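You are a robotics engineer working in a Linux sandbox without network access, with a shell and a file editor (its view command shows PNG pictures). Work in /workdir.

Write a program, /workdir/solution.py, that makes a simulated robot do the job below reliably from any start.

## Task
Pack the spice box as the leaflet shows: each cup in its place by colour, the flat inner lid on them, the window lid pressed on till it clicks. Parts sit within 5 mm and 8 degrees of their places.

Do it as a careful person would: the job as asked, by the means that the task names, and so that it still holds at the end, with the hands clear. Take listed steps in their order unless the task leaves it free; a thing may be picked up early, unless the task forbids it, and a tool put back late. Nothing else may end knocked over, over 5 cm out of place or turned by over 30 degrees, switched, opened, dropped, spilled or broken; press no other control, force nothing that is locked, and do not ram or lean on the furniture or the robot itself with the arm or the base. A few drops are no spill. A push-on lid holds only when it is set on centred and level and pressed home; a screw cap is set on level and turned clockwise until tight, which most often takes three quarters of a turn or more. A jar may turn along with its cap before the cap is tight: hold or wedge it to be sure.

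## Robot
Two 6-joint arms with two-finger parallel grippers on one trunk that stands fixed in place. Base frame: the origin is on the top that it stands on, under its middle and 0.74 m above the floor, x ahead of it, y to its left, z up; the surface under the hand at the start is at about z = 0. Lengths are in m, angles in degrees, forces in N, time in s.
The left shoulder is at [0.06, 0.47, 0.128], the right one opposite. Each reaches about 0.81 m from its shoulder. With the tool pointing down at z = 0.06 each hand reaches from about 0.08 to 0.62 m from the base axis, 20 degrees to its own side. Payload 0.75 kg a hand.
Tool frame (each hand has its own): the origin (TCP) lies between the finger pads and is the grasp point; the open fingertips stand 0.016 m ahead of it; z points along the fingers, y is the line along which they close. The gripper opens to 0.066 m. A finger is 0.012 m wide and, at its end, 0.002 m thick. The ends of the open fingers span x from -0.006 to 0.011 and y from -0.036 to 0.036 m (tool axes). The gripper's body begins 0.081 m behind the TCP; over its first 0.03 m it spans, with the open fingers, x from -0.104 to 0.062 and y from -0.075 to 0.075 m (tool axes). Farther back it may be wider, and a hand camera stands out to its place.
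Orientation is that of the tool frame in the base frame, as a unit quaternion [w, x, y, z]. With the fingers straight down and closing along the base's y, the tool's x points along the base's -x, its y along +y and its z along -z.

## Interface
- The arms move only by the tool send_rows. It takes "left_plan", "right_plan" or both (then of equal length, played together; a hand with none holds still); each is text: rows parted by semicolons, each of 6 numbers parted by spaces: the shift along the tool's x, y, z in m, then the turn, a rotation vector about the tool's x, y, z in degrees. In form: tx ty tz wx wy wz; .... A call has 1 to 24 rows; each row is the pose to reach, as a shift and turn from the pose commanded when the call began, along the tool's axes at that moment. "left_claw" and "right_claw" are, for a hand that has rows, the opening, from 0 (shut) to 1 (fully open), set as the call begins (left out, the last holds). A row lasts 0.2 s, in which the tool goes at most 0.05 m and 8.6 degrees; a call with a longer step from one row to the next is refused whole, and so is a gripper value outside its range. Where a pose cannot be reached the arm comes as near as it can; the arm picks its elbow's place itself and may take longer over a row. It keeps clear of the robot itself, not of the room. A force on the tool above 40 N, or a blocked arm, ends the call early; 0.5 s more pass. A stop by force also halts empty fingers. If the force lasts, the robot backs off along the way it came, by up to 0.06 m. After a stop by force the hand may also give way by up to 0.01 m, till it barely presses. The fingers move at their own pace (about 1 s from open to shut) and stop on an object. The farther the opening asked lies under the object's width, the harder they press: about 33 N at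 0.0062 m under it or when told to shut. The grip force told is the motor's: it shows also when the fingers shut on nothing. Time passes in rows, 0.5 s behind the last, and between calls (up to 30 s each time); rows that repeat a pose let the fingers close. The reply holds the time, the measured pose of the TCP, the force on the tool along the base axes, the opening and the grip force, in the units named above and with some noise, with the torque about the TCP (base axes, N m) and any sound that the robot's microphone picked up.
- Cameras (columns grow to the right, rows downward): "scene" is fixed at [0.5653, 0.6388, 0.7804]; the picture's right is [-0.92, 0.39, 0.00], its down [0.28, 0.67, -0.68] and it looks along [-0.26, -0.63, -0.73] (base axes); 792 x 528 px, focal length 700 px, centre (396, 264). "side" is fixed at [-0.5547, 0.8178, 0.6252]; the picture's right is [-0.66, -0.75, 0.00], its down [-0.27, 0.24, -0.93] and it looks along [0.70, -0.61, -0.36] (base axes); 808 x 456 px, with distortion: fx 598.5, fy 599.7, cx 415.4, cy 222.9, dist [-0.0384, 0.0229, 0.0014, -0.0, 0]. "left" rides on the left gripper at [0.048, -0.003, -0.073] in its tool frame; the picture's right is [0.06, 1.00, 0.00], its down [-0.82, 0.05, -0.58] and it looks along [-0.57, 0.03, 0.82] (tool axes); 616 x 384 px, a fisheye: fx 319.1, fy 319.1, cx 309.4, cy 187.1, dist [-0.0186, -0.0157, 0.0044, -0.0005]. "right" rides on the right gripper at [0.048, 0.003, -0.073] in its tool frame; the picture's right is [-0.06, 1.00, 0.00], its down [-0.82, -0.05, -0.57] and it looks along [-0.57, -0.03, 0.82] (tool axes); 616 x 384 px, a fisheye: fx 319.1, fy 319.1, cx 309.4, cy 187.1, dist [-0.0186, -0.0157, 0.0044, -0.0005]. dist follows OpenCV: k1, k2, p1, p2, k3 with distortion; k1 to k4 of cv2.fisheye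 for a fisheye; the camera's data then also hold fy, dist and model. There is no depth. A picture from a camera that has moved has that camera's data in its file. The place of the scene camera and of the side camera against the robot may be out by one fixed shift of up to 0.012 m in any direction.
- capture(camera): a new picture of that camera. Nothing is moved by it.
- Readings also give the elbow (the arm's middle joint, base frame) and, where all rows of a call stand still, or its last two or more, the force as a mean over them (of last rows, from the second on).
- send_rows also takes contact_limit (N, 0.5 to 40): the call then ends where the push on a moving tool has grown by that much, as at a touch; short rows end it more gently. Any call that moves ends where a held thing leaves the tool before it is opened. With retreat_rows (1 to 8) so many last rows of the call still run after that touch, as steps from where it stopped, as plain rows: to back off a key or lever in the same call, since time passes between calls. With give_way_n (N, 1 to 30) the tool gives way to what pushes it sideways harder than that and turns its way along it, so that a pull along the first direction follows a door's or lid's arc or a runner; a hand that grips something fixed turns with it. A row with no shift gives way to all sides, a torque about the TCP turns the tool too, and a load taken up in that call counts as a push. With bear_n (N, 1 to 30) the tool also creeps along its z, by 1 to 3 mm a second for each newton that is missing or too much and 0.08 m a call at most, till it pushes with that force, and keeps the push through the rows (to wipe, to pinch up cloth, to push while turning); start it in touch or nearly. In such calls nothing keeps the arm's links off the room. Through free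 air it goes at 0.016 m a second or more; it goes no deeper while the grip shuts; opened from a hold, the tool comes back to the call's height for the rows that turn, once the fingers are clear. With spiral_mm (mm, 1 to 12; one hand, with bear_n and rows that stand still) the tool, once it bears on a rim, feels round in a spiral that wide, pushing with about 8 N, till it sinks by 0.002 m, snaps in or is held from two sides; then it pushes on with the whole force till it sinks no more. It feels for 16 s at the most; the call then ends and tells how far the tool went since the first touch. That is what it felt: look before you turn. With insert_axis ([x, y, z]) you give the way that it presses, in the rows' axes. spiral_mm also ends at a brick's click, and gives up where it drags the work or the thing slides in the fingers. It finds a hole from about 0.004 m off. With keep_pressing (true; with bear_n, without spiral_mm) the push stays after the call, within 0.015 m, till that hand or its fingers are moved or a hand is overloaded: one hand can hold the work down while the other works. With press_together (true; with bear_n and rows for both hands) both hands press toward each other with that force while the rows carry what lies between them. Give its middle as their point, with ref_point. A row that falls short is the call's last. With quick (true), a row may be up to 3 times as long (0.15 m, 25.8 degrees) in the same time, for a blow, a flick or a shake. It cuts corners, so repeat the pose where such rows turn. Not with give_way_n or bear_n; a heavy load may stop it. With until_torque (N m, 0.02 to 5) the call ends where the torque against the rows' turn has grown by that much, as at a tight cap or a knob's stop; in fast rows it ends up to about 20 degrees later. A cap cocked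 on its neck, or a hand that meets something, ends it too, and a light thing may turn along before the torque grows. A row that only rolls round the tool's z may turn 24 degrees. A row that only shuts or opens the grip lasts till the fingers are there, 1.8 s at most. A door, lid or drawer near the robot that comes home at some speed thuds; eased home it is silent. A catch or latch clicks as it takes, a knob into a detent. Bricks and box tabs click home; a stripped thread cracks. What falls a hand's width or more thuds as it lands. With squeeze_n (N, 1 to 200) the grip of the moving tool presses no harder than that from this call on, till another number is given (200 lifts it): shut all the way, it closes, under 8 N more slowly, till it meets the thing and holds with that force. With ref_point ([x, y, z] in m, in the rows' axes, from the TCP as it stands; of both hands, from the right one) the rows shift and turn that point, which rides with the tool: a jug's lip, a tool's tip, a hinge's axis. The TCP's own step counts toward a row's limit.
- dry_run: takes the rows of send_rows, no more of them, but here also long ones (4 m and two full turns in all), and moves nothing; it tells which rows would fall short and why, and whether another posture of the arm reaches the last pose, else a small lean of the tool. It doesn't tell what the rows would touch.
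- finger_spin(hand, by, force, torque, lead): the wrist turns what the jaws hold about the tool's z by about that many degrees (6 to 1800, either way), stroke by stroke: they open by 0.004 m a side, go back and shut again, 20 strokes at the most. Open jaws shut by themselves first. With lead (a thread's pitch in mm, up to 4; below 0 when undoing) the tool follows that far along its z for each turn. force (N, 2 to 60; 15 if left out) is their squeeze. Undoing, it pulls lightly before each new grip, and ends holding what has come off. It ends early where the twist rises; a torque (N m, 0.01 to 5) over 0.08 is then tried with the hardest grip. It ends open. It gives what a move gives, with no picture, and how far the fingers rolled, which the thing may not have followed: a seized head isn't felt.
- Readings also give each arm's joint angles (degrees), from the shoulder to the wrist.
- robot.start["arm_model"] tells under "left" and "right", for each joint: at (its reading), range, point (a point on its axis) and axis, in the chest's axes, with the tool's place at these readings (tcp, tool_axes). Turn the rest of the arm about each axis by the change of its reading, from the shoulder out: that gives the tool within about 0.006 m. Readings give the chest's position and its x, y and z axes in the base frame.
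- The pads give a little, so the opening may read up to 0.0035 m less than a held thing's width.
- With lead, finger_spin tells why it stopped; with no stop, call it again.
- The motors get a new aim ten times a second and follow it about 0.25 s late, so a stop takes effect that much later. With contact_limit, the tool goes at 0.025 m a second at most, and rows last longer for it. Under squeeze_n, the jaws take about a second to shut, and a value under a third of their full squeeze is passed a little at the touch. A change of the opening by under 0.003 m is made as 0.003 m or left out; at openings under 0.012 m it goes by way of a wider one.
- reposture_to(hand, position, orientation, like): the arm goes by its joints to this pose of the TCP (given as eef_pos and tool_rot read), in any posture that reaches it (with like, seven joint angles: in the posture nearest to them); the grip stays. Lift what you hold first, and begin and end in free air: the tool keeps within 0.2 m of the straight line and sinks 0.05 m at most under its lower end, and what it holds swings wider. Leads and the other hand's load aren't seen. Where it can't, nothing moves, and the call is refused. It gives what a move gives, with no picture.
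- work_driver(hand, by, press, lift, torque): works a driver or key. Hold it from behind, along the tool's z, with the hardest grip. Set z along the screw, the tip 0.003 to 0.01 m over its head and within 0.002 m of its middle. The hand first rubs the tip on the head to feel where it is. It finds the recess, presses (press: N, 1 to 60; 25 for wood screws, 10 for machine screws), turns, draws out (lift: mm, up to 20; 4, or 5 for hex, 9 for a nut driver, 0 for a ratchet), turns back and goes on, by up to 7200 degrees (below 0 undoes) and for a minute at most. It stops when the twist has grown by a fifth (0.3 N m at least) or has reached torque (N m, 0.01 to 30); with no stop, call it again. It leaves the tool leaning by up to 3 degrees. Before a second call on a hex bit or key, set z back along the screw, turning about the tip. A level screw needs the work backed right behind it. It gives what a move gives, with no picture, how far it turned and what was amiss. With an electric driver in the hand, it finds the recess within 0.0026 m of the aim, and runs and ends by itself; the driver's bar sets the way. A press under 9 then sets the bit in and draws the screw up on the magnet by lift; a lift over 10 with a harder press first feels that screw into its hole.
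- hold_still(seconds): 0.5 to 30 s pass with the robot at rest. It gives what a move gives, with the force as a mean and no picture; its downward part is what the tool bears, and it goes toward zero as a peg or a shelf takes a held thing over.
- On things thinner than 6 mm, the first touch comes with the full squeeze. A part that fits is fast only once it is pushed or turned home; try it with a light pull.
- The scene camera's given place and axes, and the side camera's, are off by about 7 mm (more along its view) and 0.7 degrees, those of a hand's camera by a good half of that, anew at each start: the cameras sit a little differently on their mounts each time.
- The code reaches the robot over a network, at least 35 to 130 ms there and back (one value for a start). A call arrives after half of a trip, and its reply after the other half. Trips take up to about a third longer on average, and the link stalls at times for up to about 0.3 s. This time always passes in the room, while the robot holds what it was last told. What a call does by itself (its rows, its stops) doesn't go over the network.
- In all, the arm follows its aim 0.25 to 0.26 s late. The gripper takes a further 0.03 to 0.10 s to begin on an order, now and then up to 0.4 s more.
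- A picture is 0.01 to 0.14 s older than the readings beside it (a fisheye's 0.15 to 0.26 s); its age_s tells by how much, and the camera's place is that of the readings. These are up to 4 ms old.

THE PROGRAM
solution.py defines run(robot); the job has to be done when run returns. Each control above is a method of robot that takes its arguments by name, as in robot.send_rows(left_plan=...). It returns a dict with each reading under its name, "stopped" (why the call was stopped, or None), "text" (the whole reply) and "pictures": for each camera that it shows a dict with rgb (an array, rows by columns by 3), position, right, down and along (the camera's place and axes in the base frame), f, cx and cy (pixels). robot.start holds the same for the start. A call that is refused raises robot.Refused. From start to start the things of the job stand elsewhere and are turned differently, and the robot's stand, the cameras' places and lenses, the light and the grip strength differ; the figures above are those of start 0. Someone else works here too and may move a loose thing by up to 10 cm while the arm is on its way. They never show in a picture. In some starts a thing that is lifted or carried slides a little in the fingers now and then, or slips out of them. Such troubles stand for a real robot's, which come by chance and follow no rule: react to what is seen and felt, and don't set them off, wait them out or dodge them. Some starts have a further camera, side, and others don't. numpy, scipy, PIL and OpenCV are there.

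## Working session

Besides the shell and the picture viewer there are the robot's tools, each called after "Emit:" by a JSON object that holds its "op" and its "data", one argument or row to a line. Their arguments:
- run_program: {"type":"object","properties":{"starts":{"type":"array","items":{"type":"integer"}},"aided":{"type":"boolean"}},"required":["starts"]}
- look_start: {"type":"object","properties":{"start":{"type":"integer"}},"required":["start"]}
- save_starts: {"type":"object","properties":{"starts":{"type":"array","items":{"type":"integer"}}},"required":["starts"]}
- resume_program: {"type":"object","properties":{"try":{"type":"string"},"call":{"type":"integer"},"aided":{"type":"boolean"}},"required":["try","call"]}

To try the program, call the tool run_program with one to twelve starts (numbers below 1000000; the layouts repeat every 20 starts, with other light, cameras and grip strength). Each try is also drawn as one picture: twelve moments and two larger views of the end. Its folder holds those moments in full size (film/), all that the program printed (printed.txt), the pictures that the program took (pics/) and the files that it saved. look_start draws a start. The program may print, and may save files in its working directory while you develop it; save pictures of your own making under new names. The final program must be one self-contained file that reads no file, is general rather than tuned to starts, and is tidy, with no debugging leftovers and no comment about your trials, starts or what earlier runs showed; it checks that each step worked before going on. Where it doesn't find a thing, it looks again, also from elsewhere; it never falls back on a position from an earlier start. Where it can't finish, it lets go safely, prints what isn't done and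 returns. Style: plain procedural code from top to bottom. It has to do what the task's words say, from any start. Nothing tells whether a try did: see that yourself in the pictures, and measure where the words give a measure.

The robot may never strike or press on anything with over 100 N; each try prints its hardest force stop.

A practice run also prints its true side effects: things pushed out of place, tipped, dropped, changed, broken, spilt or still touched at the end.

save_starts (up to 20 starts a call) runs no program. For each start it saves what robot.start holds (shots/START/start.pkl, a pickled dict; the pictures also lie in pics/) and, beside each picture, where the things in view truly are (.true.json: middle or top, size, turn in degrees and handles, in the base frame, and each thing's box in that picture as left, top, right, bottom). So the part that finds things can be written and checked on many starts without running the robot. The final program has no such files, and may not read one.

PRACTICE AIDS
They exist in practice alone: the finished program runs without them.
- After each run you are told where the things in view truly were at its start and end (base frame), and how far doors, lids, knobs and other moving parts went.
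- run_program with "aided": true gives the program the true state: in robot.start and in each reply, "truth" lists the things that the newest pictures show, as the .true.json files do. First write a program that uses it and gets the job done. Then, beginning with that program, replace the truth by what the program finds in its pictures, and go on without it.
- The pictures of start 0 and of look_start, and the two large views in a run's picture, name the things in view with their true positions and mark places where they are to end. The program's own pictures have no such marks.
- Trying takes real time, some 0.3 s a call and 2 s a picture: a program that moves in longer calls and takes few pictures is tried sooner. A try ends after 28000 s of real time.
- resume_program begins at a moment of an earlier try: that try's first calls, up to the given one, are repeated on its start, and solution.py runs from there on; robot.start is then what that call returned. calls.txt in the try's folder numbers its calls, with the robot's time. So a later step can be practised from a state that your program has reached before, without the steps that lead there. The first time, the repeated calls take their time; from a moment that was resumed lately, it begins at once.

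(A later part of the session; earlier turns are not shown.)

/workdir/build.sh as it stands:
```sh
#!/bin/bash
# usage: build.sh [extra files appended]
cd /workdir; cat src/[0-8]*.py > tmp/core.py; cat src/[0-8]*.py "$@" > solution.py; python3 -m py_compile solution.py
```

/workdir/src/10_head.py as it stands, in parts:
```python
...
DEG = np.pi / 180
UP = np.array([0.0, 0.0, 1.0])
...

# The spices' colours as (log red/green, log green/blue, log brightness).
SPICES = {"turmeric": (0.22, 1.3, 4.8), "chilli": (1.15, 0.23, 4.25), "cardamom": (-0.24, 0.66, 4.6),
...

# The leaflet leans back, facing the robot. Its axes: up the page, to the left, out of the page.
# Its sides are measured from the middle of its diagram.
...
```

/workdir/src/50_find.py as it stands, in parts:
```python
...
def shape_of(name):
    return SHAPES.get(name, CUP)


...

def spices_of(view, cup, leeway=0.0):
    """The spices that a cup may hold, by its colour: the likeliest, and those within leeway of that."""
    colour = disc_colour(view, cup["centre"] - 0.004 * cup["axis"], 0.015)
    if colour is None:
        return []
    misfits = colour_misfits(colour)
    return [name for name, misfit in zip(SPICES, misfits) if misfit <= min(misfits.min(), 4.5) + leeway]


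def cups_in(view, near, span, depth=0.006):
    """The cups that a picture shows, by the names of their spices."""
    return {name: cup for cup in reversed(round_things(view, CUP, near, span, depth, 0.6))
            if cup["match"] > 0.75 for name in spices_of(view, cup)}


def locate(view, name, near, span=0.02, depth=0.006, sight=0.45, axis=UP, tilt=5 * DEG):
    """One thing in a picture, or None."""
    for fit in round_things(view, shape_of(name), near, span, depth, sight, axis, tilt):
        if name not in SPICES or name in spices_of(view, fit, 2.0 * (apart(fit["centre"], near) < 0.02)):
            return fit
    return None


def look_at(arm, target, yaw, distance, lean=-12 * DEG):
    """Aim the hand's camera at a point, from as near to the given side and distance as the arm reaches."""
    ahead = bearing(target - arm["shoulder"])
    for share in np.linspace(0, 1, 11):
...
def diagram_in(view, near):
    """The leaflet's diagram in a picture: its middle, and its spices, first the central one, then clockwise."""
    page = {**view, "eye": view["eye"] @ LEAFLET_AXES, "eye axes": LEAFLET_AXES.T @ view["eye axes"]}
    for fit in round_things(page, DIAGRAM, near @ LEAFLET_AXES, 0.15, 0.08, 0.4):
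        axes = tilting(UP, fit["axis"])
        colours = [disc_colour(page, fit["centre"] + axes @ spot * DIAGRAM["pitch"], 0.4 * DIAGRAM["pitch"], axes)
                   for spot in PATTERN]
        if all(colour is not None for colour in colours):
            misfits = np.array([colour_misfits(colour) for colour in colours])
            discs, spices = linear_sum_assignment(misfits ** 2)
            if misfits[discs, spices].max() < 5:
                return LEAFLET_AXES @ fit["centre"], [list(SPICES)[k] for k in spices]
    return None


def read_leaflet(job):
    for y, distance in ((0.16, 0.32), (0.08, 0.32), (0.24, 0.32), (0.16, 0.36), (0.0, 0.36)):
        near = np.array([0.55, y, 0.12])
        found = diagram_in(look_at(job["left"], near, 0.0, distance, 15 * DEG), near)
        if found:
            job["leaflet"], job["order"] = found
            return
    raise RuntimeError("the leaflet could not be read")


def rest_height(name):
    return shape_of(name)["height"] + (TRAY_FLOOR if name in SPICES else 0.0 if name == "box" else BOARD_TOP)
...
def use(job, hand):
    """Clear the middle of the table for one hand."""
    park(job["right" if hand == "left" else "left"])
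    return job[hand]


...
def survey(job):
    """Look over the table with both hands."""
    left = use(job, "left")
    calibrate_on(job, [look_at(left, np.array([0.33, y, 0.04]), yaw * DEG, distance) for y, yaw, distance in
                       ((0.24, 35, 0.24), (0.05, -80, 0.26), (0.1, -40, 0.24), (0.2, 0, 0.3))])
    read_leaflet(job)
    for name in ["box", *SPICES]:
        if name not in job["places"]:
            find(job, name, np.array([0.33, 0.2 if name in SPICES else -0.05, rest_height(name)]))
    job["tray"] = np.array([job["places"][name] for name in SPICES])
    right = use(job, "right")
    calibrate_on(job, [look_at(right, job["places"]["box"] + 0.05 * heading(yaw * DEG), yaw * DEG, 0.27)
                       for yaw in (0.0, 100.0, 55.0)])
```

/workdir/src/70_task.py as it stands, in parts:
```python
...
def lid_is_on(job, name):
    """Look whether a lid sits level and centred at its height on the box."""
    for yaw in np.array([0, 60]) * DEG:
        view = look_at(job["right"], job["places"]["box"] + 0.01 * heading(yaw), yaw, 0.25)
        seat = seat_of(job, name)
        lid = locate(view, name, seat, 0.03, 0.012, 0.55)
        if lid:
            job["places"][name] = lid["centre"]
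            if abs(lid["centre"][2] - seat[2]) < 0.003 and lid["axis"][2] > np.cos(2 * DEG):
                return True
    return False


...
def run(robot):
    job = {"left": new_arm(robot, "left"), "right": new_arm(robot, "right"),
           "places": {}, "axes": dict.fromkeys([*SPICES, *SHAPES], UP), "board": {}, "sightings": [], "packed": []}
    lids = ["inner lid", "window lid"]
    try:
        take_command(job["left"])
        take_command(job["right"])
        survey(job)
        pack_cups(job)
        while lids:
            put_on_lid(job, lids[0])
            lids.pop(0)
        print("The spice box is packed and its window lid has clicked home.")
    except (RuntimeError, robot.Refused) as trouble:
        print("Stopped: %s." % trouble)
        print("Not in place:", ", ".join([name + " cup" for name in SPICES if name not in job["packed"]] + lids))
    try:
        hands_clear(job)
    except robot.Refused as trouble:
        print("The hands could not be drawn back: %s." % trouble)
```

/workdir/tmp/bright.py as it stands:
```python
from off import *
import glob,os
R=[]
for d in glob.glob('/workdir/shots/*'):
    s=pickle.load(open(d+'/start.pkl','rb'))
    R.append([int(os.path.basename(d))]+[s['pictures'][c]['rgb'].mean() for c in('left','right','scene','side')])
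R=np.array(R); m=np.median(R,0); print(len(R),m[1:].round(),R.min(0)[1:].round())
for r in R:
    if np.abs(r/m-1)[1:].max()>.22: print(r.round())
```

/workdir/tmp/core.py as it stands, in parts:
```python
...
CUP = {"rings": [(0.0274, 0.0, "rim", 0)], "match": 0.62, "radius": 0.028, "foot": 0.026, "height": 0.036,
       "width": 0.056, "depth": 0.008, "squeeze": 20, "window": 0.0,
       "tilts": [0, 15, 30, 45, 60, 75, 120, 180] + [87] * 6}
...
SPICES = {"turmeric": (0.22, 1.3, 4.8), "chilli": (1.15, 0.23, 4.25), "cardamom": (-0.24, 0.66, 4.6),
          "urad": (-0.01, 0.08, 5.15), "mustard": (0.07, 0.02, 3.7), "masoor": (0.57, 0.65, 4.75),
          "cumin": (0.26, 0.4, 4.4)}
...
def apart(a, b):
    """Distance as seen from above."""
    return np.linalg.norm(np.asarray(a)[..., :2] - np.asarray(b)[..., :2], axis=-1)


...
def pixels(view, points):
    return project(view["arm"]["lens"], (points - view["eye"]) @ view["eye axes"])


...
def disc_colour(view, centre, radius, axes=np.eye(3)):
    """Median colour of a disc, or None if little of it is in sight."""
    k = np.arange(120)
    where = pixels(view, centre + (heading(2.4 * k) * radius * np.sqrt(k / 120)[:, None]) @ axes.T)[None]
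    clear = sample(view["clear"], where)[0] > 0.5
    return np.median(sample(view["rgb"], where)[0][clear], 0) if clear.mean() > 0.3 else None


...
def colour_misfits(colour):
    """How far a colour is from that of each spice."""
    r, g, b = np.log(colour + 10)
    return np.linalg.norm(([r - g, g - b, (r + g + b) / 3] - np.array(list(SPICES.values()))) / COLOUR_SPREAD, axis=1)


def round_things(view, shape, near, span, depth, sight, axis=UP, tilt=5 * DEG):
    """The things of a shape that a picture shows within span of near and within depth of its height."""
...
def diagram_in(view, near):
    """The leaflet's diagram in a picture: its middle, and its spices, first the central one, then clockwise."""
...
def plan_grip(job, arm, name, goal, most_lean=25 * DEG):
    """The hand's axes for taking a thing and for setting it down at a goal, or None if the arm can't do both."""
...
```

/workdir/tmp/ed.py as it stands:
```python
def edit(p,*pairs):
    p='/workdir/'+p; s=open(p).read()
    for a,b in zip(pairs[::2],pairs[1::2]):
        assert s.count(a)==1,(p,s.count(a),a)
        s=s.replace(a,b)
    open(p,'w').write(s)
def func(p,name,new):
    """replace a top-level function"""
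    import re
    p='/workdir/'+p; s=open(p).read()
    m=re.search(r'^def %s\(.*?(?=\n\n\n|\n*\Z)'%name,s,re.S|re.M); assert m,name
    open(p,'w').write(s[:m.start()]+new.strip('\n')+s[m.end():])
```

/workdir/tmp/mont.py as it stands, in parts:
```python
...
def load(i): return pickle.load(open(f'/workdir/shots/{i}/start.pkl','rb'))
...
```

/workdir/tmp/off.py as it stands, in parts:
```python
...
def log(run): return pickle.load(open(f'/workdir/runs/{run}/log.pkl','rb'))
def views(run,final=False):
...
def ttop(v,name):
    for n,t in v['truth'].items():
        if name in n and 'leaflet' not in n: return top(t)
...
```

View /workdir/tmp/l.png

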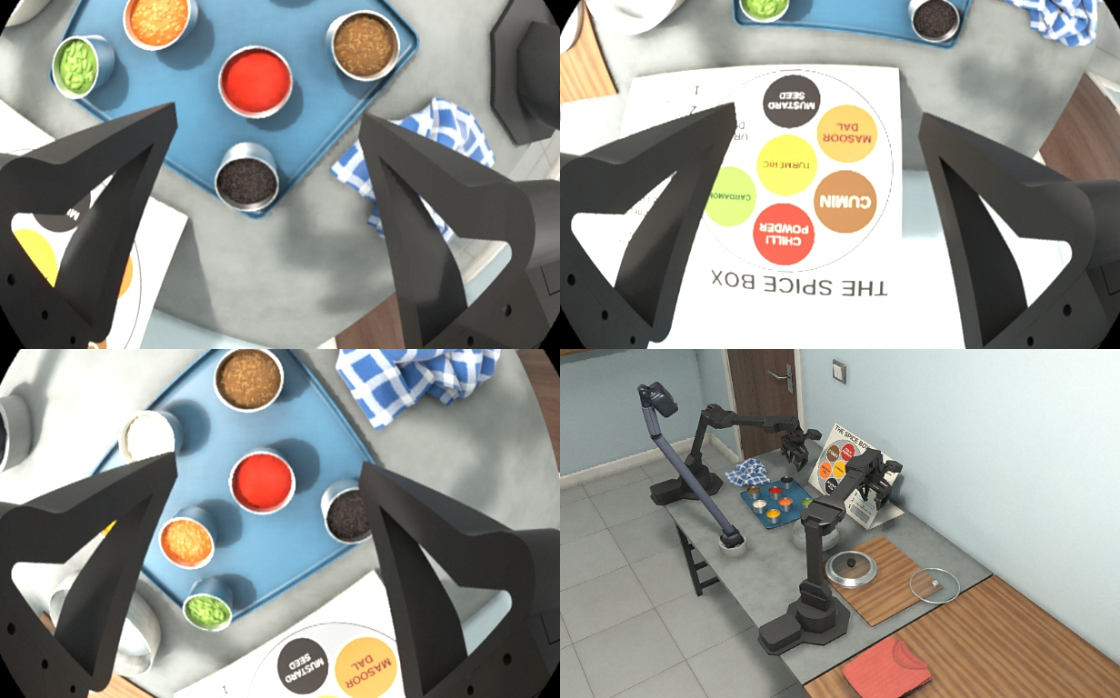

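Emit:
{"op": "save_starts", "data": {
  "starts": [700000,700001,700002,700003,700004,700005,700006,700007,700008,700009,700010,700011,700012,700013,700014,700015,700016,700017,700018,700019]
}}

```text
shots/700000: start.pkl, pics/000_scene.true.json, pics/000_right.true.json, pics/000_left.true.json, pics/000_side.true.json
shots/700001: start.pkl, pics/000_scene.true.json, pics/000_right.true.json, pics/000_left.true.json, pics/000_side.true.json
shots/700002: start.pkl, pics/000_scene.true.json, pics/000_right.true.json, pics/000_left.true.json, pics/000_side.true.json
shots/700003: start.pkl, pics/000_scene.true.json, pics/000_right.true.json, pics/000_left.true.json, pics/000_side.true.json
shots/700004: start.pkl, pics/000_scene.true.json, pics/000_right.true.json, pics/000_left.true.json, pics/000_side.true.json
shots/700005: start.pkl, pics/000_scene.true.json, pics/000_right.true.json, pics/000_left.true.json, pics/000_side.true.json
shots/700006: start.pkl, pics/000_scene.true.json, pics/000_right.true.json, pics/000_left.true.json, pics/000_side.true.json
shots/700007: start.pkl, pics/000_scene.true.json, pics/000_right.true.json, pics/000_left.true.json, pics/000_side.true.json
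shots/700008: start.pkl, pics/000_scene.true.json, pics/000_right.true.json, pics/000_left.true.json, pics/000_side.true.json
shots/700009: start.pkl, pics/000_scene.true.json, pics/000_right.true.json, pics/000_left.true.json, pics/000_side.true.json
shots/700010: start.pkl, pics/000_scene.true.json, pics/000_right.true.json, pics/000_left.true.json, pics/000_side.true.json
shots/700011: start.pkl, pics/000_scene.true.json, pics/000_right.true.json, pics/000_left.true.json, pics/000_side.true.json
shots/700012: start.pkl, pics/000_scene.true.json, pics/000_right.true.json, pics/000_left.true.json, pics/000_side.true.json
shots/700013: start.pkl, pics/000_scene.true.json, pics/000_right.true.json, pics/000_left.true.json, pics/000_side.true.json
shots/700014: start.pkl, pics/000_scene.true.json, pics/000_right.true.json, pics/000_left.true.json, pics/000_side.true.json
shots/700015: start.pkl, pics/000_scene.true.json, pics/000_right.true.json, pics/000_left.true.json, pics/000_side.true.json
shots/700016: start.pkl, pics/000_scene.true.json, pics/000_right.true.json, pics/000_left.true.json, pics/000_side.true.json
shots/700017: start.pkl, pics/000_scene.true.json, pics/000_right.true.json, pics/000_left.true.json, pics/000_side.true.json
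shots/700018: start.pkl, pics/000_scene.true.json, pics/000_right.true.json, pics/000_left.true.json, pics/000_side.true.json
shots/700019: start.pkl, pics/000_scene.true.json, pics/000_right.true.json, pics/000_left.true.json, pics/000_side.true.json
```

Emit:
{"op": "save_starts", "data": {
  "starts": [700020,700021,700022,700023,700024,700025,700026,700027,700028,700029,700030,700031,700032,700033,700034,700035,700036,700037,700038,700039]
}}

```text
shots/700020: start.pkl, pics/000_scene.true.json, pics/000_right.true.json, pics/000_left.true.json, pics/000_side.true.json
shots/700021: start.pkl, pics/000_scene.true.json, pics/000_right.true.json, pics/000_left.true.json, pics/000_side.true.json
shots/700022: start.pkl, pics/000_scene.true.json, pics/000_right.true.json, pics/000_left.true.json, pics/000_side.true.json
shots/700023: start.pkl, pics/000_scene.true.json, pics/000_right.true.json, pics/000_left.true.json, pics/000_side.true.json
shots/700024: start.pkl, pics/000_scene.true.json, pics/000_right.true.json, pics/000_left.true.json, pics/000_side.true.json
shots/700025: start.pkl, pics/000_scene.true.json, pics/000_right.true.json, pics/000_left.true.json, pics/000_side.true.json
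shots/700026: start.pkl, pics/000_scene.true.json, pics/000_right.true.json, pics/000_left.true.json, pics/000_side.true.json
shots/700027: start.pkl, pics/000_scene.true.json, pics/000_right.true.json, pics/000_left.true.json, pics/000_side.true.json
shots/700028: start.pkl, pics/000_scene.true.json, pics/000_right.true.json, pics/000_left.true.json, pics/000_side.true.json
shots/700029: start.pkl, pics/000_scene.true.json, pics/000_right.true.json, pics/000_left.true.json, pics/000_side.true.json
shots/700030: start.pkl, pics/000_scene.true.json, pics/000_right.true.json, pics/000_left.true.json, pics/000_side.true.json
shots/700031: start.pkl, pics/000_scene.true.json, pics/000_right.true.json, pics/000_left.true.json, pics/000_side.true.json
shots/700032: start.pkl, pics/000_scene.true.json, pics/000_right.true.json, pics/000_left.true.json, pics/000_side.true.json
shots/700033: start.pkl, pics/000_scene.true.json, pics/000_right.true.json, pics/000_left.true.json, pics/000_side.true.json
shots/700034: start.pkl, pics/000_scene.true.json, pics/000_right.true.json, pics/000_left.true.json, pics/000_side.true.json
shots/700035: start.pkl, pics/000_scene.true.json, pics/000_right.true.json, pics/000_left.true.json, pics/000_side.true.json
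shots/700036: start.pkl, pics/000_scene.true.json, pics/000_right.true.json, pics/000_left.true.json, pics/000_side.true.json
shots/700037: start.pkl, pics/000_scene.true.json, pics/000_right.true.json, pics/000_left.true.json, pics/000_side.true.json
shots/700038: start.pkl, pics/000_scene.true.json, pics/000_right.true.json, pics/000_left.true.json, pics/000_side.true.json
shots/700039: start.pkl, pics/000_scene.true.json, pics/000_right.true.json, pics/000_left.true.json, pics/000_side.true.json
```

Emit:
{"op": "save_starts", "data": {
  "starts": [700040,700041,700042,700043,700044,700045,700046,700047,700048,700049,700050,700051,700052,700053,700054,700055,700056,700057,700058,700059]
}}

```text
shots/700040: start.pkl, pics/000_scene.true.json, pics/000_right.true.json, pics/000_left.true.json, pics/000_side.true.json
shots/700041: start.pkl, pics/000_scene.true.json, pics/000_right.true.json, pics/000_left.true.json, pics/000_side.true.json
shots/700042: start.pkl, pics/000_scene.true.json, pics/000_right.true.json, pics/000_left.true.json, pics/000_side.true.json
shots/700043: start.pkl, pics/000_scene.true.json, pics/000_right.true.json, pics/000_left.true.json, pics/000_side.true.json
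shots/700044: start.pkl, pics/000_scene.true.json, pics/000_right.true.json, pics/000_left.true.json, pics/000_side.true.json
shots/700045: start.pkl, pics/000_scene.true.json, pics/000_right.true.json, pics/000_left.true.json, pics/000_side.true.json
shots/700046: start.pkl, pics/000_scene.true.json, pics/000_right.true.json, pics/000_left.true.json, pics/000_side.true.json
shots/700047: start.pkl, pics/000_scene.true.json, pics/000_right.true.json, pics/000_left.true.json, pics/000_side.true.json
shots/700048: start.pkl, pics/000_scene.true.json, pics/000_right.true.json, pics/000_left.true.json, pics/000_side.true.json
shots/700049: start.pkl, pics/000_scene.true.json, pics/000_right.true.json, pics/000_left.true.json, pics/000_side.true.json
shots/700050: start.pkl, pics/000_scene.true.json, pics/000_right.true.json, pics/000_left.true.json, pics/000_side.true.json
shots/700051: start.pkl, pics/000_scene.true.json, pics/000_right.true.json, pics/000_left.true.json, pics/000_side.true.json
shots/700052: start.pkl, pics/000_scene.true.json, pics/000_right.true.json, pics/000_left.true.json, pics/000_side.true.json
shots/700053: start.pkl, pics/000_scene.true.json, pics/000_right.true.json, pics/000_left.true.json, pics/000_side.true.json
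shots/700054: start.pkl, pics/000_scene.true.json, pics/000_right.true.json, pics/000_left.true.json, pics/000_side.true.json
shots/700055: start.pkl, pics/000_scene.true.json, pics/000_right.true.json, pics/000_left.true.json, pics/000_side.true.json
shots/700056: start.pkl, pics/000_scene.true.json, pics/000_right.true.json, pics/000_left.true.json, pics/000_side.true.json
shots/700057: start.pkl, pics/000_scene.true.json, pics/000_right.true.json, pics/000_left.true.json, pics/000_side.true.json
shots/700058: start.pkl, pics/000_scene.true.json, pics/000_right.true.json, pics/000_left.true.json, pics/000_side.true.json
shots/700059: start.pkl, pics/000_scene.true.json, pics/000_right.true.json, pics/000_left.true.json, pics/000_side.true.json
```

```bash
cd /workdir/tmp; python3 bright.py; cat > coldata.py <<'E'
from off import *
import glob,os
names=list(SPICES); C=[]; Lf=[]
for d in sorted(glob.glob('/workdir/runs/01[0178]_*')+glob.glob('/workdir/runs/02*')):
    r=os.path.basename(d)
    if not os.path.exists(d+'/log.pkl'): continue
    for i,v in enumerate(views(r,True)):
        if 'read_leaflet' in v['stack']: Lf.append((r,{k:x for k,x in v.items() if k not in('rgb','steel')}))
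        if i>12 and i%3 or not v['truth'] or 'put_on_lid' in v['stack']: continue
        il=ttop(v,'inner lid')
        if il is not None and il[2]>.027: break
        for k,n in enumerate(names):
            t=ttop(v,n)
            if t is None: continue
            p=pixels(v,t)
            if not(20<p[0]<596 and 10<p[1]<374) or v['clear'][int(p[1]),int(p[0])]<1: continue
            f=round_things(v,CUP,t,.015,.006,.5)
            if f and apart(f[0]['centre'],t)<.018:
                c=disc_colour(v,f[0]['centre']-.004*f[0]['axis'],.015)
                if c is not None: C.append((r,v['arm']['name'],v['call'],k,c))
pickle.dump((C,Lf),open('col.pkl','wb')); print(len(C),len(Lf))
E
timeout 560 python3 coldata.py
```

```text
100 [107. 116. 124. 118.] [86. 86. 99. 99.]
[  9. 103. 112. 159. 127.]
[700044.     96.     86.    118.    120.]
[700018.    131.    115.    102.    127.]
[  0. 110.  87. 115. 118.]
[ 18. 106. 113. 153. 115.]
[164353.    161.    128.    152.    124.]
3537 36
```

```bash
cd /workdir/tmp; cat > colfit.py <<'E'
from off import *
names=list(SPICES); C,Lf=pickle.load(open('col.pkl','rb'))
K=np.array([c[3] for c in C]); X=np.array([c[4] for c in C]); over=np.array(['164353' in c[0] and c[1]=='left' for c in C])
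def full(v):
    rgb=cv2.GaussianBlur(v['raw'].astype(np.float32),(0,0),.6); return dict(v,rgb=rgb,steel=rgb.min(2))
if __name__=='__main__':
    D=[]
    for r,v in Lf:
        got=[]; o=core.disc_colour
        core.disc_colour=lambda *a:(got.append(o(*a)),got[-1])[1]
        f=diagram_in(full(v),np.array([.55,.16,.12])); core.disc_colour=o
        if f: D.append((r,np.array(got[-7:])))
        else: print('no diagram',r,v['call'])
    pickle.dump(D,open('discs.pkl','wb'))
    N=np.array([d for r,d in D if '164353' not in r]); O=[d for r,d in D if '164353' in r][0]
    for k,n in enumerate(names):
        x=X[(K==k)&~over]; g=np.log(x+10).mean(1); g-=np.median(g)
        print(n[:3],'cup',np.median(x,0).round(),'gain',np.exp(np.percentile(g,[0,1,99,100])).round(2),'over',np.median(X[(K==k)&over],0).round(),'| disc',np.median(N[:,k],0).round(),N[:,k].max(0).round(),'over',O[k].round())
    M=np.array([colour_misfits(x) for x in X]); print('wrong',(M.argmin(1)!=K)[~over].sum(),(M.argmin(1)!=K)[over].sum(),over.sum(),'beyond',(M[np.arange(len(K)),K]>4.5).sum())
E
python3 colfit.py | sed -E 's/\. / /g; s/\.\]/]/g; s/ +/ /g'
```

```text
no diagram 011_start13 14
no diagram 011_start5 14
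no diagram 011_start8 14
no diagram 011_start9 14
no diagram 017_start25 21
no diagram 017_start28 21
no diagram 018_start29 21
no diagram 018_start31 21
no diagram 018_start33 21
no diagram 020_start164353 21
no diagram 020_start164353 24
no diagram 020_start164353 27
tur cup [223 164 22] gain [0.47 0.52 1.56 1.65] over [255 255 114] | disc [249 203 68] [255 215 80] over [255 255 112]
chi cup [169 43 30] gain [0.55 0.56 1.4 1.76] over [255 78 56] | disc [219 71 58] [239 75 64] over [254 112 92]
car cup [105 132 61] gain [0.5 0.54 1.42 1.53] over [182 222 108] | disc [148 187 89] [162 198 95] over [233 255 140]
ura cup [215 207 186] gain [0.45 0.51 1.23 1.24] over [255 255 255] | disc [249 249 236] [255 255 255] over [255 255 254]
mus cup [47 41 39] gain [0.52 0.57 1.87 2.87] over [73 64 60] | disc [62 59 55] [72 64 61] over [103 94 89]
mas cup [233 125 58] gain [0.41 0.53 1.25 1.33] over [253 205 108] | disc [247 145 76] [254 154 86] over [255 221 124]
cum cup [102 73 44] gain [0.49 0.56 1.52 1.65] over [190 136 83] | disc [144 105 67] [158 111 73] over [224 162 106]
wrong 21 16 76 beyond 28
```

```bash
cd /workdir/tmp; cat > colfit2.py <<'E'
from colfit import *
REF=np.array([(223,164,15),(172,38,25),(105,134,56),(215,207,186),(47,41,39),(238,125,53),(104,73,41)],float)
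def tone(c):
    r,g,b=np.moveaxis(np.log(np.minimum(c,254)+20),-1,0); return np.stack([r-g,g-b,(r+g+b)/3],-1)
def model(sp,sg,sv):
    G,Vl=[a.ravel() for a in np.meshgrid(np.linspace(-1,1,41),np.arange(0,61,5))]
    P=tone(np.exp(G)[:,None,None]*(REF+Vl[:,None,None])); prior=(G/sg)**2+(Vl/sv)**2
    return lambda c:np.sqrt((np.sum(((tone(c)-P)/sp)**2,2)+prior[:,None]).min(0))
D=pickle.load(open('discs.pkl','rb'))
for nm,f in [('old',colour_misfits)]+[(a,model(*a)) for a in(([.04,.05,.05],.35,20),([.05,.06,.05],.35,20),([.04,.06,.05],.4,15),([.04,.08,.05],.35,15))]:
    M=np.array([f(x) for x in X]); own=M[np.arange(len(K)),K]; bad=(own>7)&(M.argmin(1)!=K)
    s='%s: wrong %d (hidden %d) over %d p99 %.1f'%(nm,(M.argmin(1)!=K)[~over&~bad].sum(),bad.sum(),(M.argmin(1)!=K)[over].sum(),np.percentile(own[~bad],99))
    M2=M.copy(); M2[np.arange(len(K)),K]=99; s+=' margin p1,p10 %s'%np.percentile((M2.min(1)-own)[~bad],[1,10]).round(1)
    for g in(1.6,.6):
        M=np.array([f(np.minimum(x*g,255)) for x in X[~over&~bad][::3]]); k=K[~over&~bad][::3]; s+=' | x%.1f wrong %.3f far %.3f'%(g,(M.argmin(1)!=k).mean(),(M.min(1)>4.5).mean())
    mg=[]
    for r,d in D:
        for g in(1,1.6,1.9,.6):
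            if '164353' in r and g>1: continue
            M=np.array([f(np.minimum(c*g,255)) for c in d])**2; dg=np.diag(M); S=M+M.T-dg-dg[:,None]+np.eye(7)*999; mg.append((g,S.min(),dg.max()**.5))
    mg=np.array(mg); print(s,'| discs',[(g,mg[mg[:,0]==g,1].min().round().item(),mg[mg[:,0]==g,2].max().round(1).item()) for g in(1,1.6,1.9,.6)])
f=model([.04,.06,.05],.4,15); M=np.array([f(x) for x in X])
for i in np.nonzero(M.argmin(1)!=K)[0][:24]: print(C[i][0][2:].replace('start',''),C[i][2],names[K[i]][:3],names[M[i].argmin()][:3],*X[i].astype(int),M[i,K[i]].round(1),M[i].min().round(1),end='; ')
E
python3 colfit2.py
```

```text
old: wrong 19 (hidden 2) over 16 p99 4.1 margin p1,p10 [0.2 2.7] | x1.6 wrong 0.123 far 0.024 | x0.6 wrong 0.004 far 0.000 | discs [(1, -9.0, 5.8), (1.6, -22.0, 7.1), (1.9, -17.0, 7.7), (0.6, -9.0, 5.7)]
([0.04, 0.05, 0.05], 0.35, 20): wrong 5 (hidden 7) over 9 p99 3.0 margin p1,p10 [1.  2.7] | x1.6 wrong 0.021 far 0.001 | x0.6 wrong 0.024 far 0.006 | discs [(1, 14.0, 3.7), (1.6, 1.0, 3.1), (1.9, -0.0, 3.5), (0.6, -20.0, 7.9)]
([0.05, 0.06, 0.05], 0.35, 20): wrong 9 (hidden 4) over 9 p99 2.8 margin p1,p10 [0.8 2.6] | x1.6 wrong 0.021 far 0.000 | x0.6 wrong 0.036 far 0.003 | discs [(1, 11.0, 3.5), (1.6, 1.0, 3.1), (1.9, 0.0, 3.5), (0.6, -16.0, 6.9)]
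([0.04, 0.06, 0.05], 0.4, 15): wrong 11 (hidden 6) over 9 p99 3.2 margin p1,p10 [0.9 2.6] | x1.6 wrong 0.022 far 0.000 | x0.6 wrong 0.019 far 0.006 | discs [(1, 13.0, 4.4), (1.6, 0.0, 3.3), (1.9, 0.0, 3.7), (0.6, -15.0, 7.8)]
([0.04, 0.08, 0.05], 0.35, 15): wrong 13 (hidden 6) over 9 p99 3.1 margin p1,p10 [0.7 2.6] | x1.6 wrong 0.023 far 0.000 | x0.6 wrong 0.034 far 0.007 | discs [(1, 10.0, 4.1), (1.6, 1.0, 3.5), (1.9, -0.0, 3.9), (0.6, -12.0, 7.5)]
0_1 391 chi cum 102 67 24 13.4 4.8; 0_2 168 mas cum 191 128 88 4.6 2.8; 1_3 410 tur mus 140 117 96 12.7 3.3; 1_5 398 tur ura 110 107 93 13.7 1.7; 7_23 1046 car cum 104 85 49 8.5 2.6; 7_25 697 cum tur 82 61 19 5.9 4.6; 7_25 707 mas tur 186 124 15 13.8 2.6; 7_25 717 car cum 114 98 56 7.5 3.7; 8_30 12 tur mas 244 198 69 3.9 3.2; 8_30 15 tur mas 254 221 79 4.1 2.7; 8_30 18 tur mas 244 198 69 3.8 3.2; 8_31 233 mus ura 93 96 99 3.2 3.0; 0_164353 15 tur mas 254 254 113 3.0 1.7; 0_164353 18 tur mas 254 254 112 3.0 1.7; 0_164353 36 tur mas 254 254 125 3.2 1.8; 0_164353 39 tur mas 254 254 128 3.3 1.9; 0_164353 45 tur mas 254 254 107 2.9 1.8; 0_164353 54 tur mas 254 254 117 3.1 1.8; 0_164353 149 tur mas 250 208 71 3.8 3.3; 0_164353 241 tur mas 254 254 122 3.2 1.8; 0_164353 251 tur mas 254 254 122 3.2 1.8; 0_164353 386 tur mas 254 222 77 3.8 3.2; 0_164353 400 tur mas 254 254 113 3.0 1.7; 0_386555 74 mus ura 89 91 89 2.8 2.6; 
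```

```bash
cd /workdir/tmp; python3 - <<'E'
from ed import *
import re
s=open('/workdir/src/10_head.py').read()
a=s.index("# The spices' colours"); b=s.index("# The leaflet leans")
s=s[:a]+'''# The colours of the spices and of their discs on the leaflet, and how light and glare may change a colour.
SPICES = {"turmeric": (223, 164, 18), "chilli": (172, 38, 25), "cardamom": (105, 134, 56), "urad": (215, 207, 186),
          "mustard": (47, 41, 39), "masoor": (238, 125, 53), "cumin": (104, 73, 41)}
INKS = {"turmeric": (249, 200, 63), "chilli": (216, 67, 54), "cardamom": (145, 184, 85), "urad": (249, 247, 233),
        "mustard": (59, 56, 52), "masoor": (247, 142, 72), "cumin": (141, 102, 63)}
LIGHT, GLARE = np.mgrid[-1:1:41j, 0:60:13j].reshape(2, -1, 1)

'''+s[b:]
open('/workdir/src/10_head.py','w').write(s)
func('src/50_find.py','colour_misfits','''
def tone(colours):
    """Redness, yellowness and brightness, in steps that can just be told apart, as a camera shows them."""
    r, g, b = np.moveaxis(np.log(np.minimum(colours, 254) + 20), -1, 0)
    return np.stack([(r - g) / 0.04, (g - b) / 0.055, (r + g + b) / 0.15], -1)


def colour_misfits(colour, palette):
    """How far a colour is from each of a palette's, in whatever light suits that one best."""
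    shown = tone(np.exp(LIGHT[..., None]) * (list(palette.values()) + GLARE[..., None]))
    return np.sqrt(np.min(np.sum((tone(colour) - shown) ** 2, 2) + (LIGHT / 0.35) ** 2 + (GLARE / 22) ** 2, 0))
''')
func('src/50_find.py','spices_of','''
def spice_misfits(view, cup):
    """How unlike each spice the filling of a cup looks."""
    colour = disc_colour(view, cup["centre"] - 0.004 * cup["axis"], 0.015)
    return np.full(len(SPICES), 2 * COLOUR_MATCH) if colour is None else colour_misfits(colour, SPICES)
''')
func('src/50_find.py','cups_in','''
def cups_in(view, near, span, depth=0.006):
    """The cups that a picture shows, by the names of their spices. No two hold the same."""
    cups = [cup for cup in round_things(view, CUP, near, span, depth, 0.6) if cup["match"] > 0.75]
    misfits = np.reshape([spice_misfits(view, cup) for cup in cups], (-1, len(SPICES)))
    pairs = zip(*linear_sum_assignment(np.minimum(misfits, COLOUR_MATCH) ** 2))
    return {list(SPICES)[spice]: cups[cup] for cup, spice in pairs if misfits[cup, spice] < COLOUR_MATCH}
''')
func('src/50_find.py','locate','''
def locate(view, name, near, span=0.02, depth=0.006, sight=0.45, axis=UP, tilt=5 * DEG):
    """One thing in a picture, or None. A cup's colour gets some leeway where it stands as expected."""
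    for fit in round_things(view, shape_of(name), near, span, depth, sight, axis, tilt):
        if name not in SPICES:
            return fit
        misfits = dict(zip(SPICES, spice_misfits(view, fit)))
        if misfits[name] <= min(*misfits.values(), COLOUR_MATCH) + 2.0 * (apart(fit["centre"], near) < 0.02):
            return fit
    return None
''')
edit('src/10_head.py','.reshape(2, -1, 1)\n','.reshape(2, -1, 1)\nCOLOUR_MATCH = 4.5\n')
edit('src/50_find.py','''            misfits = np.array([colour_misfits(colour) for colour in colours])
            discs, spices = linear_sum_assignment(misfits ** 2)
            if misfits[discs, spices].max() < 5:
''','''            costs = np.array([colour_misfits(colour, INKS) for colour in colours]) ** 2
            discs, spices = linear_sum_assignment(costs)
            extra = costs[:, spices] - costs[discs, spices]
            if costs[discs, spices].max() < COLOUR_MATCH ** 2 and (extra + extra.T)[discs[:, None] != discs].min() > 5:
''')
func('src/50_find.py','read_leaflet','''
def read_leaflet(job):
    for hand in ("left", "right"):
        for y, distance in ((0.12, 0.32), (0.04, 0.32), (0.2, 0.32), (0.12, 0.36), (-0.02, 0.36)):
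            near = np.array([0.55, y, 0.12])
            found = diagram_in(look_at(use(job, hand), near, 0.0, distance, 15 * DEG), near)
            if found:
                job["leaflet"], job["order"] = found
                return
    raise RuntimeError("the leaflet could not be read")
''')
edit('src/50_find.py','    read_leaflet(job)\n    for name','    for name','for yaw in (0.0, 100.0, 55.0)])\n','for yaw in (0.0, 100.0, 55.0)])\n    read_leaflet(job)\n',
'''its middle, and its spices, first the central one, then clockwise."""''','''its middle, and its spices, first the central one, then clockwise.

    None if it isn't all in sight, or if two of its colours might be taken for each other.
    """''')
E
cd ..; ./build.sh tmp/dbg.py; cd tmp; cat > colfit3.py <<'E'
from colfit import *
import collections
M=np.array([colour_misfits(x,SPICES) for x in X]); print('wrong',(M.argmin(1)!=K)[~over].sum(),(M.argmin(1)!=K)[over].sum(),'beyond',(M[np.arange(len(K)),K]>4.5).sum())
for g in(1,.55,1.4,1.7):
    c=collections.Counter()
    for r,v in Lf:
        if '164353' in r and g!=1: continue
        f=diagram_in(full(dict(v,raw=np.minimum(v['raw']*float(g),255))),np.array([.55,.16,.12])); res='none' if not f else 'ok' if f[1]==names else 'WRONG'; c[res]+=1
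        if '164353' in r: print(v['call'],res,end=' ')
    print(g,dict(c))
E
python3 colfit3.py
```

```text
wrong 11 9 beyond 8
21 none 24 ok 27 none 30 ok 1 {'ok': 25, 'none': 11}
0.55 {'ok': 23, 'none': 9}
1.4 {'ok': 23, 'none': 9}
1.7 {'none': 21, 'ok': 11}
```

Emit:
{"op": "run_program", "data": {
  "starts": [164353,700018,700044,700019],
  "aided": true
}}

```text
start 164353: the program ran to its end; ended at 660 s after 661 calls; force stops 0; side effects: none; picture: runs/024_start164353/film.png
truly, at the start (base frame, m): spice box middle [0.287, -0.12, 0.024], turned -85.0 degrees; turmeric cup middle [0.208, 0.065, 0.022], turned 86.0 degrees; chilli powder cup middle [0.296, 0.201, 0.022], turned 86.0 degrees; cardamom cup middle [0.361, 0.053, 0.022], turned 86.0 degrees; urad dal cup middle [0.196, 0.153, 0.022], turned -9.0 degrees; mustard seed cup middle [0.376, 0.242, 0.022], turned 86.0 degrees; masoor dal cup middle [0.289, 0.106, 0.022], turned 86.0 degrees; cumin cup middle [0.223, 0.254, 0.022], turned 86.0 degrees; flat inner lid middle [0.469, -0.579, 0.016], turned 12.0 degrees; window lid middle [0.283, -0.352, 0.033], turned 89.0 degrees; spice cup tray middle [0.29, 0.154, 0.006], turned -94.0 degrees; spice box leaflet middle [0.565, 0.008, 0.133], turned -89.0 degrees; lid board middle [0.34, -0.429, 0.004], turned -91.0 degrees; blue napkin middle [0.293, 0.419, 0.014], its own corners [[0.314, 0.449, 0.001], [0.368, 0.397, 0.002], [0.34, 0.367, 0.009], [0.201, 0.501, 0.001]], 33% lying open
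truly, at the end (base frame, m): spice box middle [0.287, -0.121, 0.024], turned -85.0 degrees; turmeric cup middle [0.286, -0.121, 0.021], turned 123.0 degrees; chilli powder cup middle [0.345, -0.124, 0.021], turned 54.0 degrees; cardamom cup middle [0.314, -0.173, 0.021], turned -16.0 degrees; urad dal cup middle [0.256, -0.171, 0.021], turned 14.0 degrees; mustard seed cup middle [0.228, -0.119, 0.021], turned 46.0 degrees; masoor dal cup middle [0.262, -0.068, 0.021], turned 2.0 degrees; cumin cup middle [0.319, -0.073, 0.021], turned 123.0 degrees; flat inner lid middle [0.287, -0.121, 0.047], turned 32.0 degrees; window lid middle [0.287, -0.121, 0.062], turned 97.0 degrees; spice cup tray middle [0.29, 0.154, 0.006], turned -94.0 degrees; blue napkin middle [0.293, 0.419, 0.014], its own corners [[0.314, 0.449, 0.001], [0.368, 0.397, 0.002], [0.34, 0.367, 0.009], [0.201, 0.501, 0.001]], 33% lying open; lid board middle [0.34, -0.429, 0.004], turned -91.0 degrees; spice box leaflet middle [0.565, 0.008, 0.133], turned -89.0 degrees
The spice box is packed and its window lid has clicked home.
649:snap | cpu 45

start 700018: the program ran to its end; ended at 604 s after 657 calls; force stops 0; side effects: none; picture: runs/024_start700018/film.png
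truly, at the start (base frame, m): spice box middle [0.275, -0.12, 0.024], turned -90.0 degrees; turmeric cup middle [0.222, 0.045, 0.022], turned 88.0 degrees; chilli powder cup middle [0.303, 0.186, 0.022], turned 88.0 degrees; cardamom cup middle [0.375, 0.041, 0.022], turned 88.0 degrees; urad dal cup middle [0.225, 0.14, 0.022], turned 88.0 degrees; mustard seed cup middle [0.381, 0.231, 0.022], turned 88.0 degrees; masoor dal cup middle [0.301, 0.09, 0.022], turned 88.0 degrees; cumin cup middle [0.228, 0.235, 0.022], turned 88.0 degrees; flat inner lid middle [0.455, -0.545, 0.016], turned -7.0 degrees; window lid middle [0.267, -0.338, 0.033], turned 90.0 degrees; spice cup tray middle [0.3, 0.138, 0.006], turned -92.0 degrees; lid board middle [0.325, -0.415, 0.004], turned -90.0 degrees; spice box leaflet middle [0.567, -0.01, 0.133], turned -90.0 degrees; blue napkin middle [0.293, 0.419, 0.014], its own corners [[0.314, 0.449, 0.001], [0.368, 0.397, 0.002], [0.34, 0.367, 0.009], [0.201, 0.501, 0.001]], 33% lying open
truly, at the end (base frame, m): spice box middle [0.277, -0.117, 0.024], turned -90.0 degrees; turmeric cup middle [0.279, -0.117, 0.021], turned 67.0 degrees; chilli powder cup middle [0.336, -0.118, 0.021], turned 54.0 degrees; cardamom cup middle [0.308, -0.167, 0.021], turned -18.0 degrees; urad dal cup middle [0.249, -0.169, 0.021], turned 110.0 degrees; mustard seed cup middle [0.22, -0.117, 0.021], turned 51.0 degrees; masoor dal cup middle [0.25, -0.064, 0.021], turned 4.0 degrees; cumin cup middle [0.308, -0.066, 0.021], turned 121.0 degrees; flat inner lid middle [0.279, -0.117, 0.047], turned 15.0 degrees; window lid middle [0.277, -0.117, 0.062], turned 98.0 degrees; spice cup tray middle [0.3, 0.138, 0.006], turned -92.0 degrees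; blue napkin middle [0.293, 0.419, 0.014], its own corners [[0.314, 0.449, 0.001], [0.368, 0.397, 0.002], [0.34, 0.367, 0.009], [0.201, 0.501, 0.001]], 33% lying open; lid board middle [0.325, -0.415, 0.004], turned -90.0 degrees; spice box leaflet middle [0.567, -0.01, 0.133], turned -90.0 degrees
The spice box is packed and its window lid has clicked home.
45:!take chi l; 645:snap | cpu 45

start 700044: the program ran to its end; ended at 806 s after 811 calls; force stops 0; side effects: none; picture: runs/024_start700044/film.png
truly, at the start (base frame, m): spice box middle [0.275, -0.02, 0.024], turned -90.0 degrees; turmeric cup middle [0.223, 0.145, 0.022], turned 90.0 degrees; chilli powder cup middle [0.3, 0.274, 0.022], turned 90.0 degrees; cardamom cup middle [0.376, 0.146, 0.022], turned 90.0 degrees; urad dal cup middle [0.222, 0.24, 0.022], turned 90.0 degrees; mustard seed cup middle [0.352, 0.354, 0.022], turned -18.0 degrees; masoor dal cup middle [0.3, 0.192, 0.022], turned 90.0 degrees; cumin cup middle [0.222, 0.335, 0.022], turned 90.0 degrees; flat inner lid middle [0.421, -0.451, 0.016], turned 96.0 degrees; window lid middle [0.282, -0.244, 0.033], turned 91.0 degrees; spice cup tray middle [0.297, 0.241, 0.006], turned -90.0 degrees; spice box leaflet middle [0.57, 0.098, 0.133], turned -90.0 degrees; lid board middle [0.342, -0.319, 0.004], turned -89.0 degrees; folded red t-shirt middle [0.112, -0.669, 0.031], turned -89.0 degrees; folded teal t-shirt middle [0.115, -0.665, 0.01], turned -91.0 degrees; blue napkin middle [0.293, 0.519, 0.014], its own corners [[0.314, 0.549, 0.001], [0.368, 0.497, 0.002], [0.34, 0.467, 0.009], [0.201, 0.601, 0.001]], 33% lying open
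truly, at the end (base frame, m): spice box middle [0.276, -0.019, 0.024], turned -90.0 degrees; turmeric cup middle [0.276, -0.02, 0.021], turned 0.0 degrees; chilli powder cup middle [0.335, -0.017, 0.021], turned 47.0 degrees; cardamom cup middle [0.306, -0.068, 0.021], turned -147.0 degrees; urad dal cup middle [0.248, -0.071, 0.021], turned 115.0 degrees; mustard seed cup middle [0.218, -0.019, 0.021], turned -63.0 degrees; masoor dal cup middle [0.246, 0.031, 0.021], turned 4.0 degrees; cumin cup middle [0.305, 0.033, 0.021], turned 88.0 degrees; flat inner lid middle [0.276, -0.019, 0.047], turned 118.0 degrees; window lid middle [0.276, -0.019, 0.062], turned 98.0 degrees; spice cup tray middle [0.297, 0.241, 0.006], turned -90.0 degrees; lid board middle [0.342, -0.319, 0.004], turned -89.0 degrees; blue napkin middle [0.293, 0.519, 0.014], its own corners [[0.314, 0.549, 0.001], [0.368, 0.497, 0.002], [0.34, 0.467, 0.009], [0.201, 0.601, 0.001]], 33% lying open; spice box leaflet middle [0.57, 0.098, 0.133], turned -90.0 degrees
The spice box is packed and its window lid has clicked home.
96:slip; 191:!take car r; 264:slip; 481:slip; 799:snap | cpu 60

start 700019: the program ran to its end; ended at 650 s after 706 calls; force stops 0; side effects: none; picture: runs/024_start700019/film.png
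truly, at the start (base frame, m): spice box middle [0.331, -0.065, 0.024], turned -88.0 degrees; turmeric cup middle [0.251, 0.11, 0.022], turned 85.0 degrees; chilli powder cup middle [0.34, 0.245, 0.022], turned 85.0 degrees; cardamom cup middle [0.403, 0.096, 0.022], turned 85.0 degrees; urad dal cup middle [0.259, 0.204, 0.022], turned 85.0 degrees; mustard seed cup middle [0.42, 0.285, 0.022], turned 85.0 degrees; masoor dal cup middle [0.332, 0.15, 0.022], turned 85.0 degrees; cumin cup middle [0.255, 0.308, 0.022], turned -71.0 degrees; flat inner lid middle [0.537, -0.371, 0.016], turned 169.0 degrees; window lid middle [0.339, -0.316, 0.033], turned 85.0 degrees; spice cup tray middle [0.334, 0.197, 0.006], turned -95.0 degrees; spice box leaflet middle [0.615, 0.058, 0.133], turned -88.0 degrees; lid board middle [0.39, -0.396, 0.004], turned -95.0 degrees; blue napkin middle [0.342, 0.469, 0.014], its own corners [[0.364, 0.5, 0.001], [0.417, 0.448, 0.002], [0.39, 0.417, 0.009], [0.25, 0.551, 0.001]], 33% lying open
truly, at the end (base frame, m): spice box middle [0.332, -0.063, 0.024], turned -88.0 degrees; turmeric cup middle [0.332, -0.063, 0.021], turned -5.0 degrees; chilli powder cup middle [0.39, -0.064, 0.021], turned 51.0 degrees; cardamom cup middle [0.363, -0.113, 0.021], turned -20.0 degrees; urad dal cup middle [0.305, -0.115, 0.021], turned 104.0 degrees; mustard seed cup middle [0.273, -0.065, 0.021], turned 44.0 degrees; masoor dal cup middle [0.302, -0.013, 0.021], turned 1.0 degrees; cumin cup middle [0.361, -0.013, 0.021], turned -34.0 degrees; flat inner lid middle [0.332, -0.064, 0.047], turned -179.0 degrees; window lid middle [0.332, -0.063, 0.062], turned 93.0 degrees; spice cup tray middle [0.334, 0.197, 0.006], turned -95.0 degrees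; lid board middle [0.39, -0.396, 0.004], turned -95.0 degrees; blue napkin middle [0.342, 0.469, 0.014], its own corners [[0.364, 0.5, 0.001], [0.417, 0.448, 0.002], [0.39, 0.417, 0.009], [0.25, 0.551, 0.001]], 33% lying open
The spice box is packed and its window lid has clicked home.
122:!take car l; 694:snap | cpu 44
```

```bash
cd /workdir; cd tmp; python3 - <<'E'
from off import *
import glob,re
for name in('inner lid','window lid'):
    R=[]
    for d in glob.glob('../runs/01[578]_*/trace.txt')+glob.glob('../runs/02*/trace.txt'):
        for l in re.findall(r'>> lid_is_on %s\n(.*)'%name,open(d).read()):
            m=re.search(r' d \[(.*?)\] m(\S+).*tilt \[(.*?)\]',l)
            if not m: print(d,l[:60]); continue
            dd=np.array(m[1].split(),float); R.append([np.hypot(*dd[:2]),dd[2],float(m[2]),np.hypot(*map(float,m[3].split()))])
    print(name,len(R),'xy dz match tilt',np.min(R,0).round(2),np.max(R,0).round(2))
out,arms=pickle.load(open('../runs/016_start23/pole.pkl','rb'))
job={**arms,'places':{n:np.array([.3,.2+.01*i,.04]) for i,n in enumerate(SPICES)},'axes':dict.fromkeys(SPICES,UP),'leaflet':np.array([.55,.15,.12])}; job['places']['box']=np.array([.3,-.07,.048])
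for x in(.12,.1,.08,.06,.04,.02):
    s=''
    for y in np.arange(.16,-.161,-.02):
        job['places']['chilli']=np.array([x,y,.036])
        s+='R' if plan_grip(job,arms['right'],'chilli',np.array([.358,-.07,.039])) else ('L' if y>.03 else 'l') if plan_grip(job,arms['left'],'chilli',np.array([.14,.02,.036])) else '.'
    print(x,s)
E
```

```text
../runs/018_start29/trace.txt [645 600s] send_rows None ['head pan, tilt: [-10.6, 55.3]']
inner lid 20 xy dz match tilt [ 0.1  -0.6   0.81  0.1 ] [2.45 0.3  0.93 0.67]
../runs/018_start29/trace.txt [700 648s] send_rows None ['head pan, tilt: [-10.6, 55.3]']
window lid 20 xy dz match tilt [0.22 0.5  0.77 0.1 ] [2.92 1.9  0.97 0.8 ]
0.12 RRRRRRRRRRRRRRRRR
0.1 RRRRRRRRRRRRRRRRR
0.08 RRRRRRRRRRRRRRRRR
0.06 RRRRRRRRRRRRRRRRR
0.04 RRRRRRL...RRRRRRR
0.02 RRRRRL.....RRRRRR
```

```bash
cd /workdir/tmp; python3 - <<'E'
from ed import *
edit('src/70_task.py','"""Look whether a lid sits level and centred at its height on the box."""','"""Look whether a lid sits level and at its height on the box, as it only does when it is centred."""',
'abs(lid["centre"][2] - seat[2]) < 0.003','abs(lid["centre"][2] - seat[2]) < 0.004',
'except (RuntimeError, robot.Refused) as trouble:','except (RuntimeError, ValueError, robot.Refused) as trouble:')
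E
cd ..; ./build.sh; cat > tmp/lint.py <<'E'
import ast,re
s=open('/workdir/solution.py').read(); t=ast.parse(s)
print('lines',s.count('\n'),'long',[i+1 for i,l in enumerate(s.split('\n')) if len(l)>120])
loads=[n.id for n in ast.walk(t) if isinstance(n,ast.Name) and isinstance(n.ctx,ast.Load)]
for n in t.body:
    names=[n.name] if isinstance(n,ast.FunctionDef) else [a.asname or a.name for a in n.names] if isinstance(n,(ast.Import,ast.ImportFrom)) else [x.id for x in ast.walk(n) if isinstance(x,ast.Name) and isinstance(x.ctx,ast.Store)]
    for k in names:
        if k not in loads and k!='run': print('unused',k)
    if isinstance(n,ast.FunctionDef):
        L={x.id for x in ast.walk(n) if isinstance(x,ast.Name) and isinstance(x.ctx,ast.Load)}
        for k in {x.id for x in ast.walk(n) if isinstance(x,ast.Name)}|{a.arg for a in n.args.args}:
            if k not in L and k!='_': print('unused',k,'in',n.name)
print(re.findall(r'.*(?:truth|open\(|pickle|debug|say\(|trial|sleep).*',s))
E
python3 tmp/lint.py
```

```text
lines 1423 long []
[]
```

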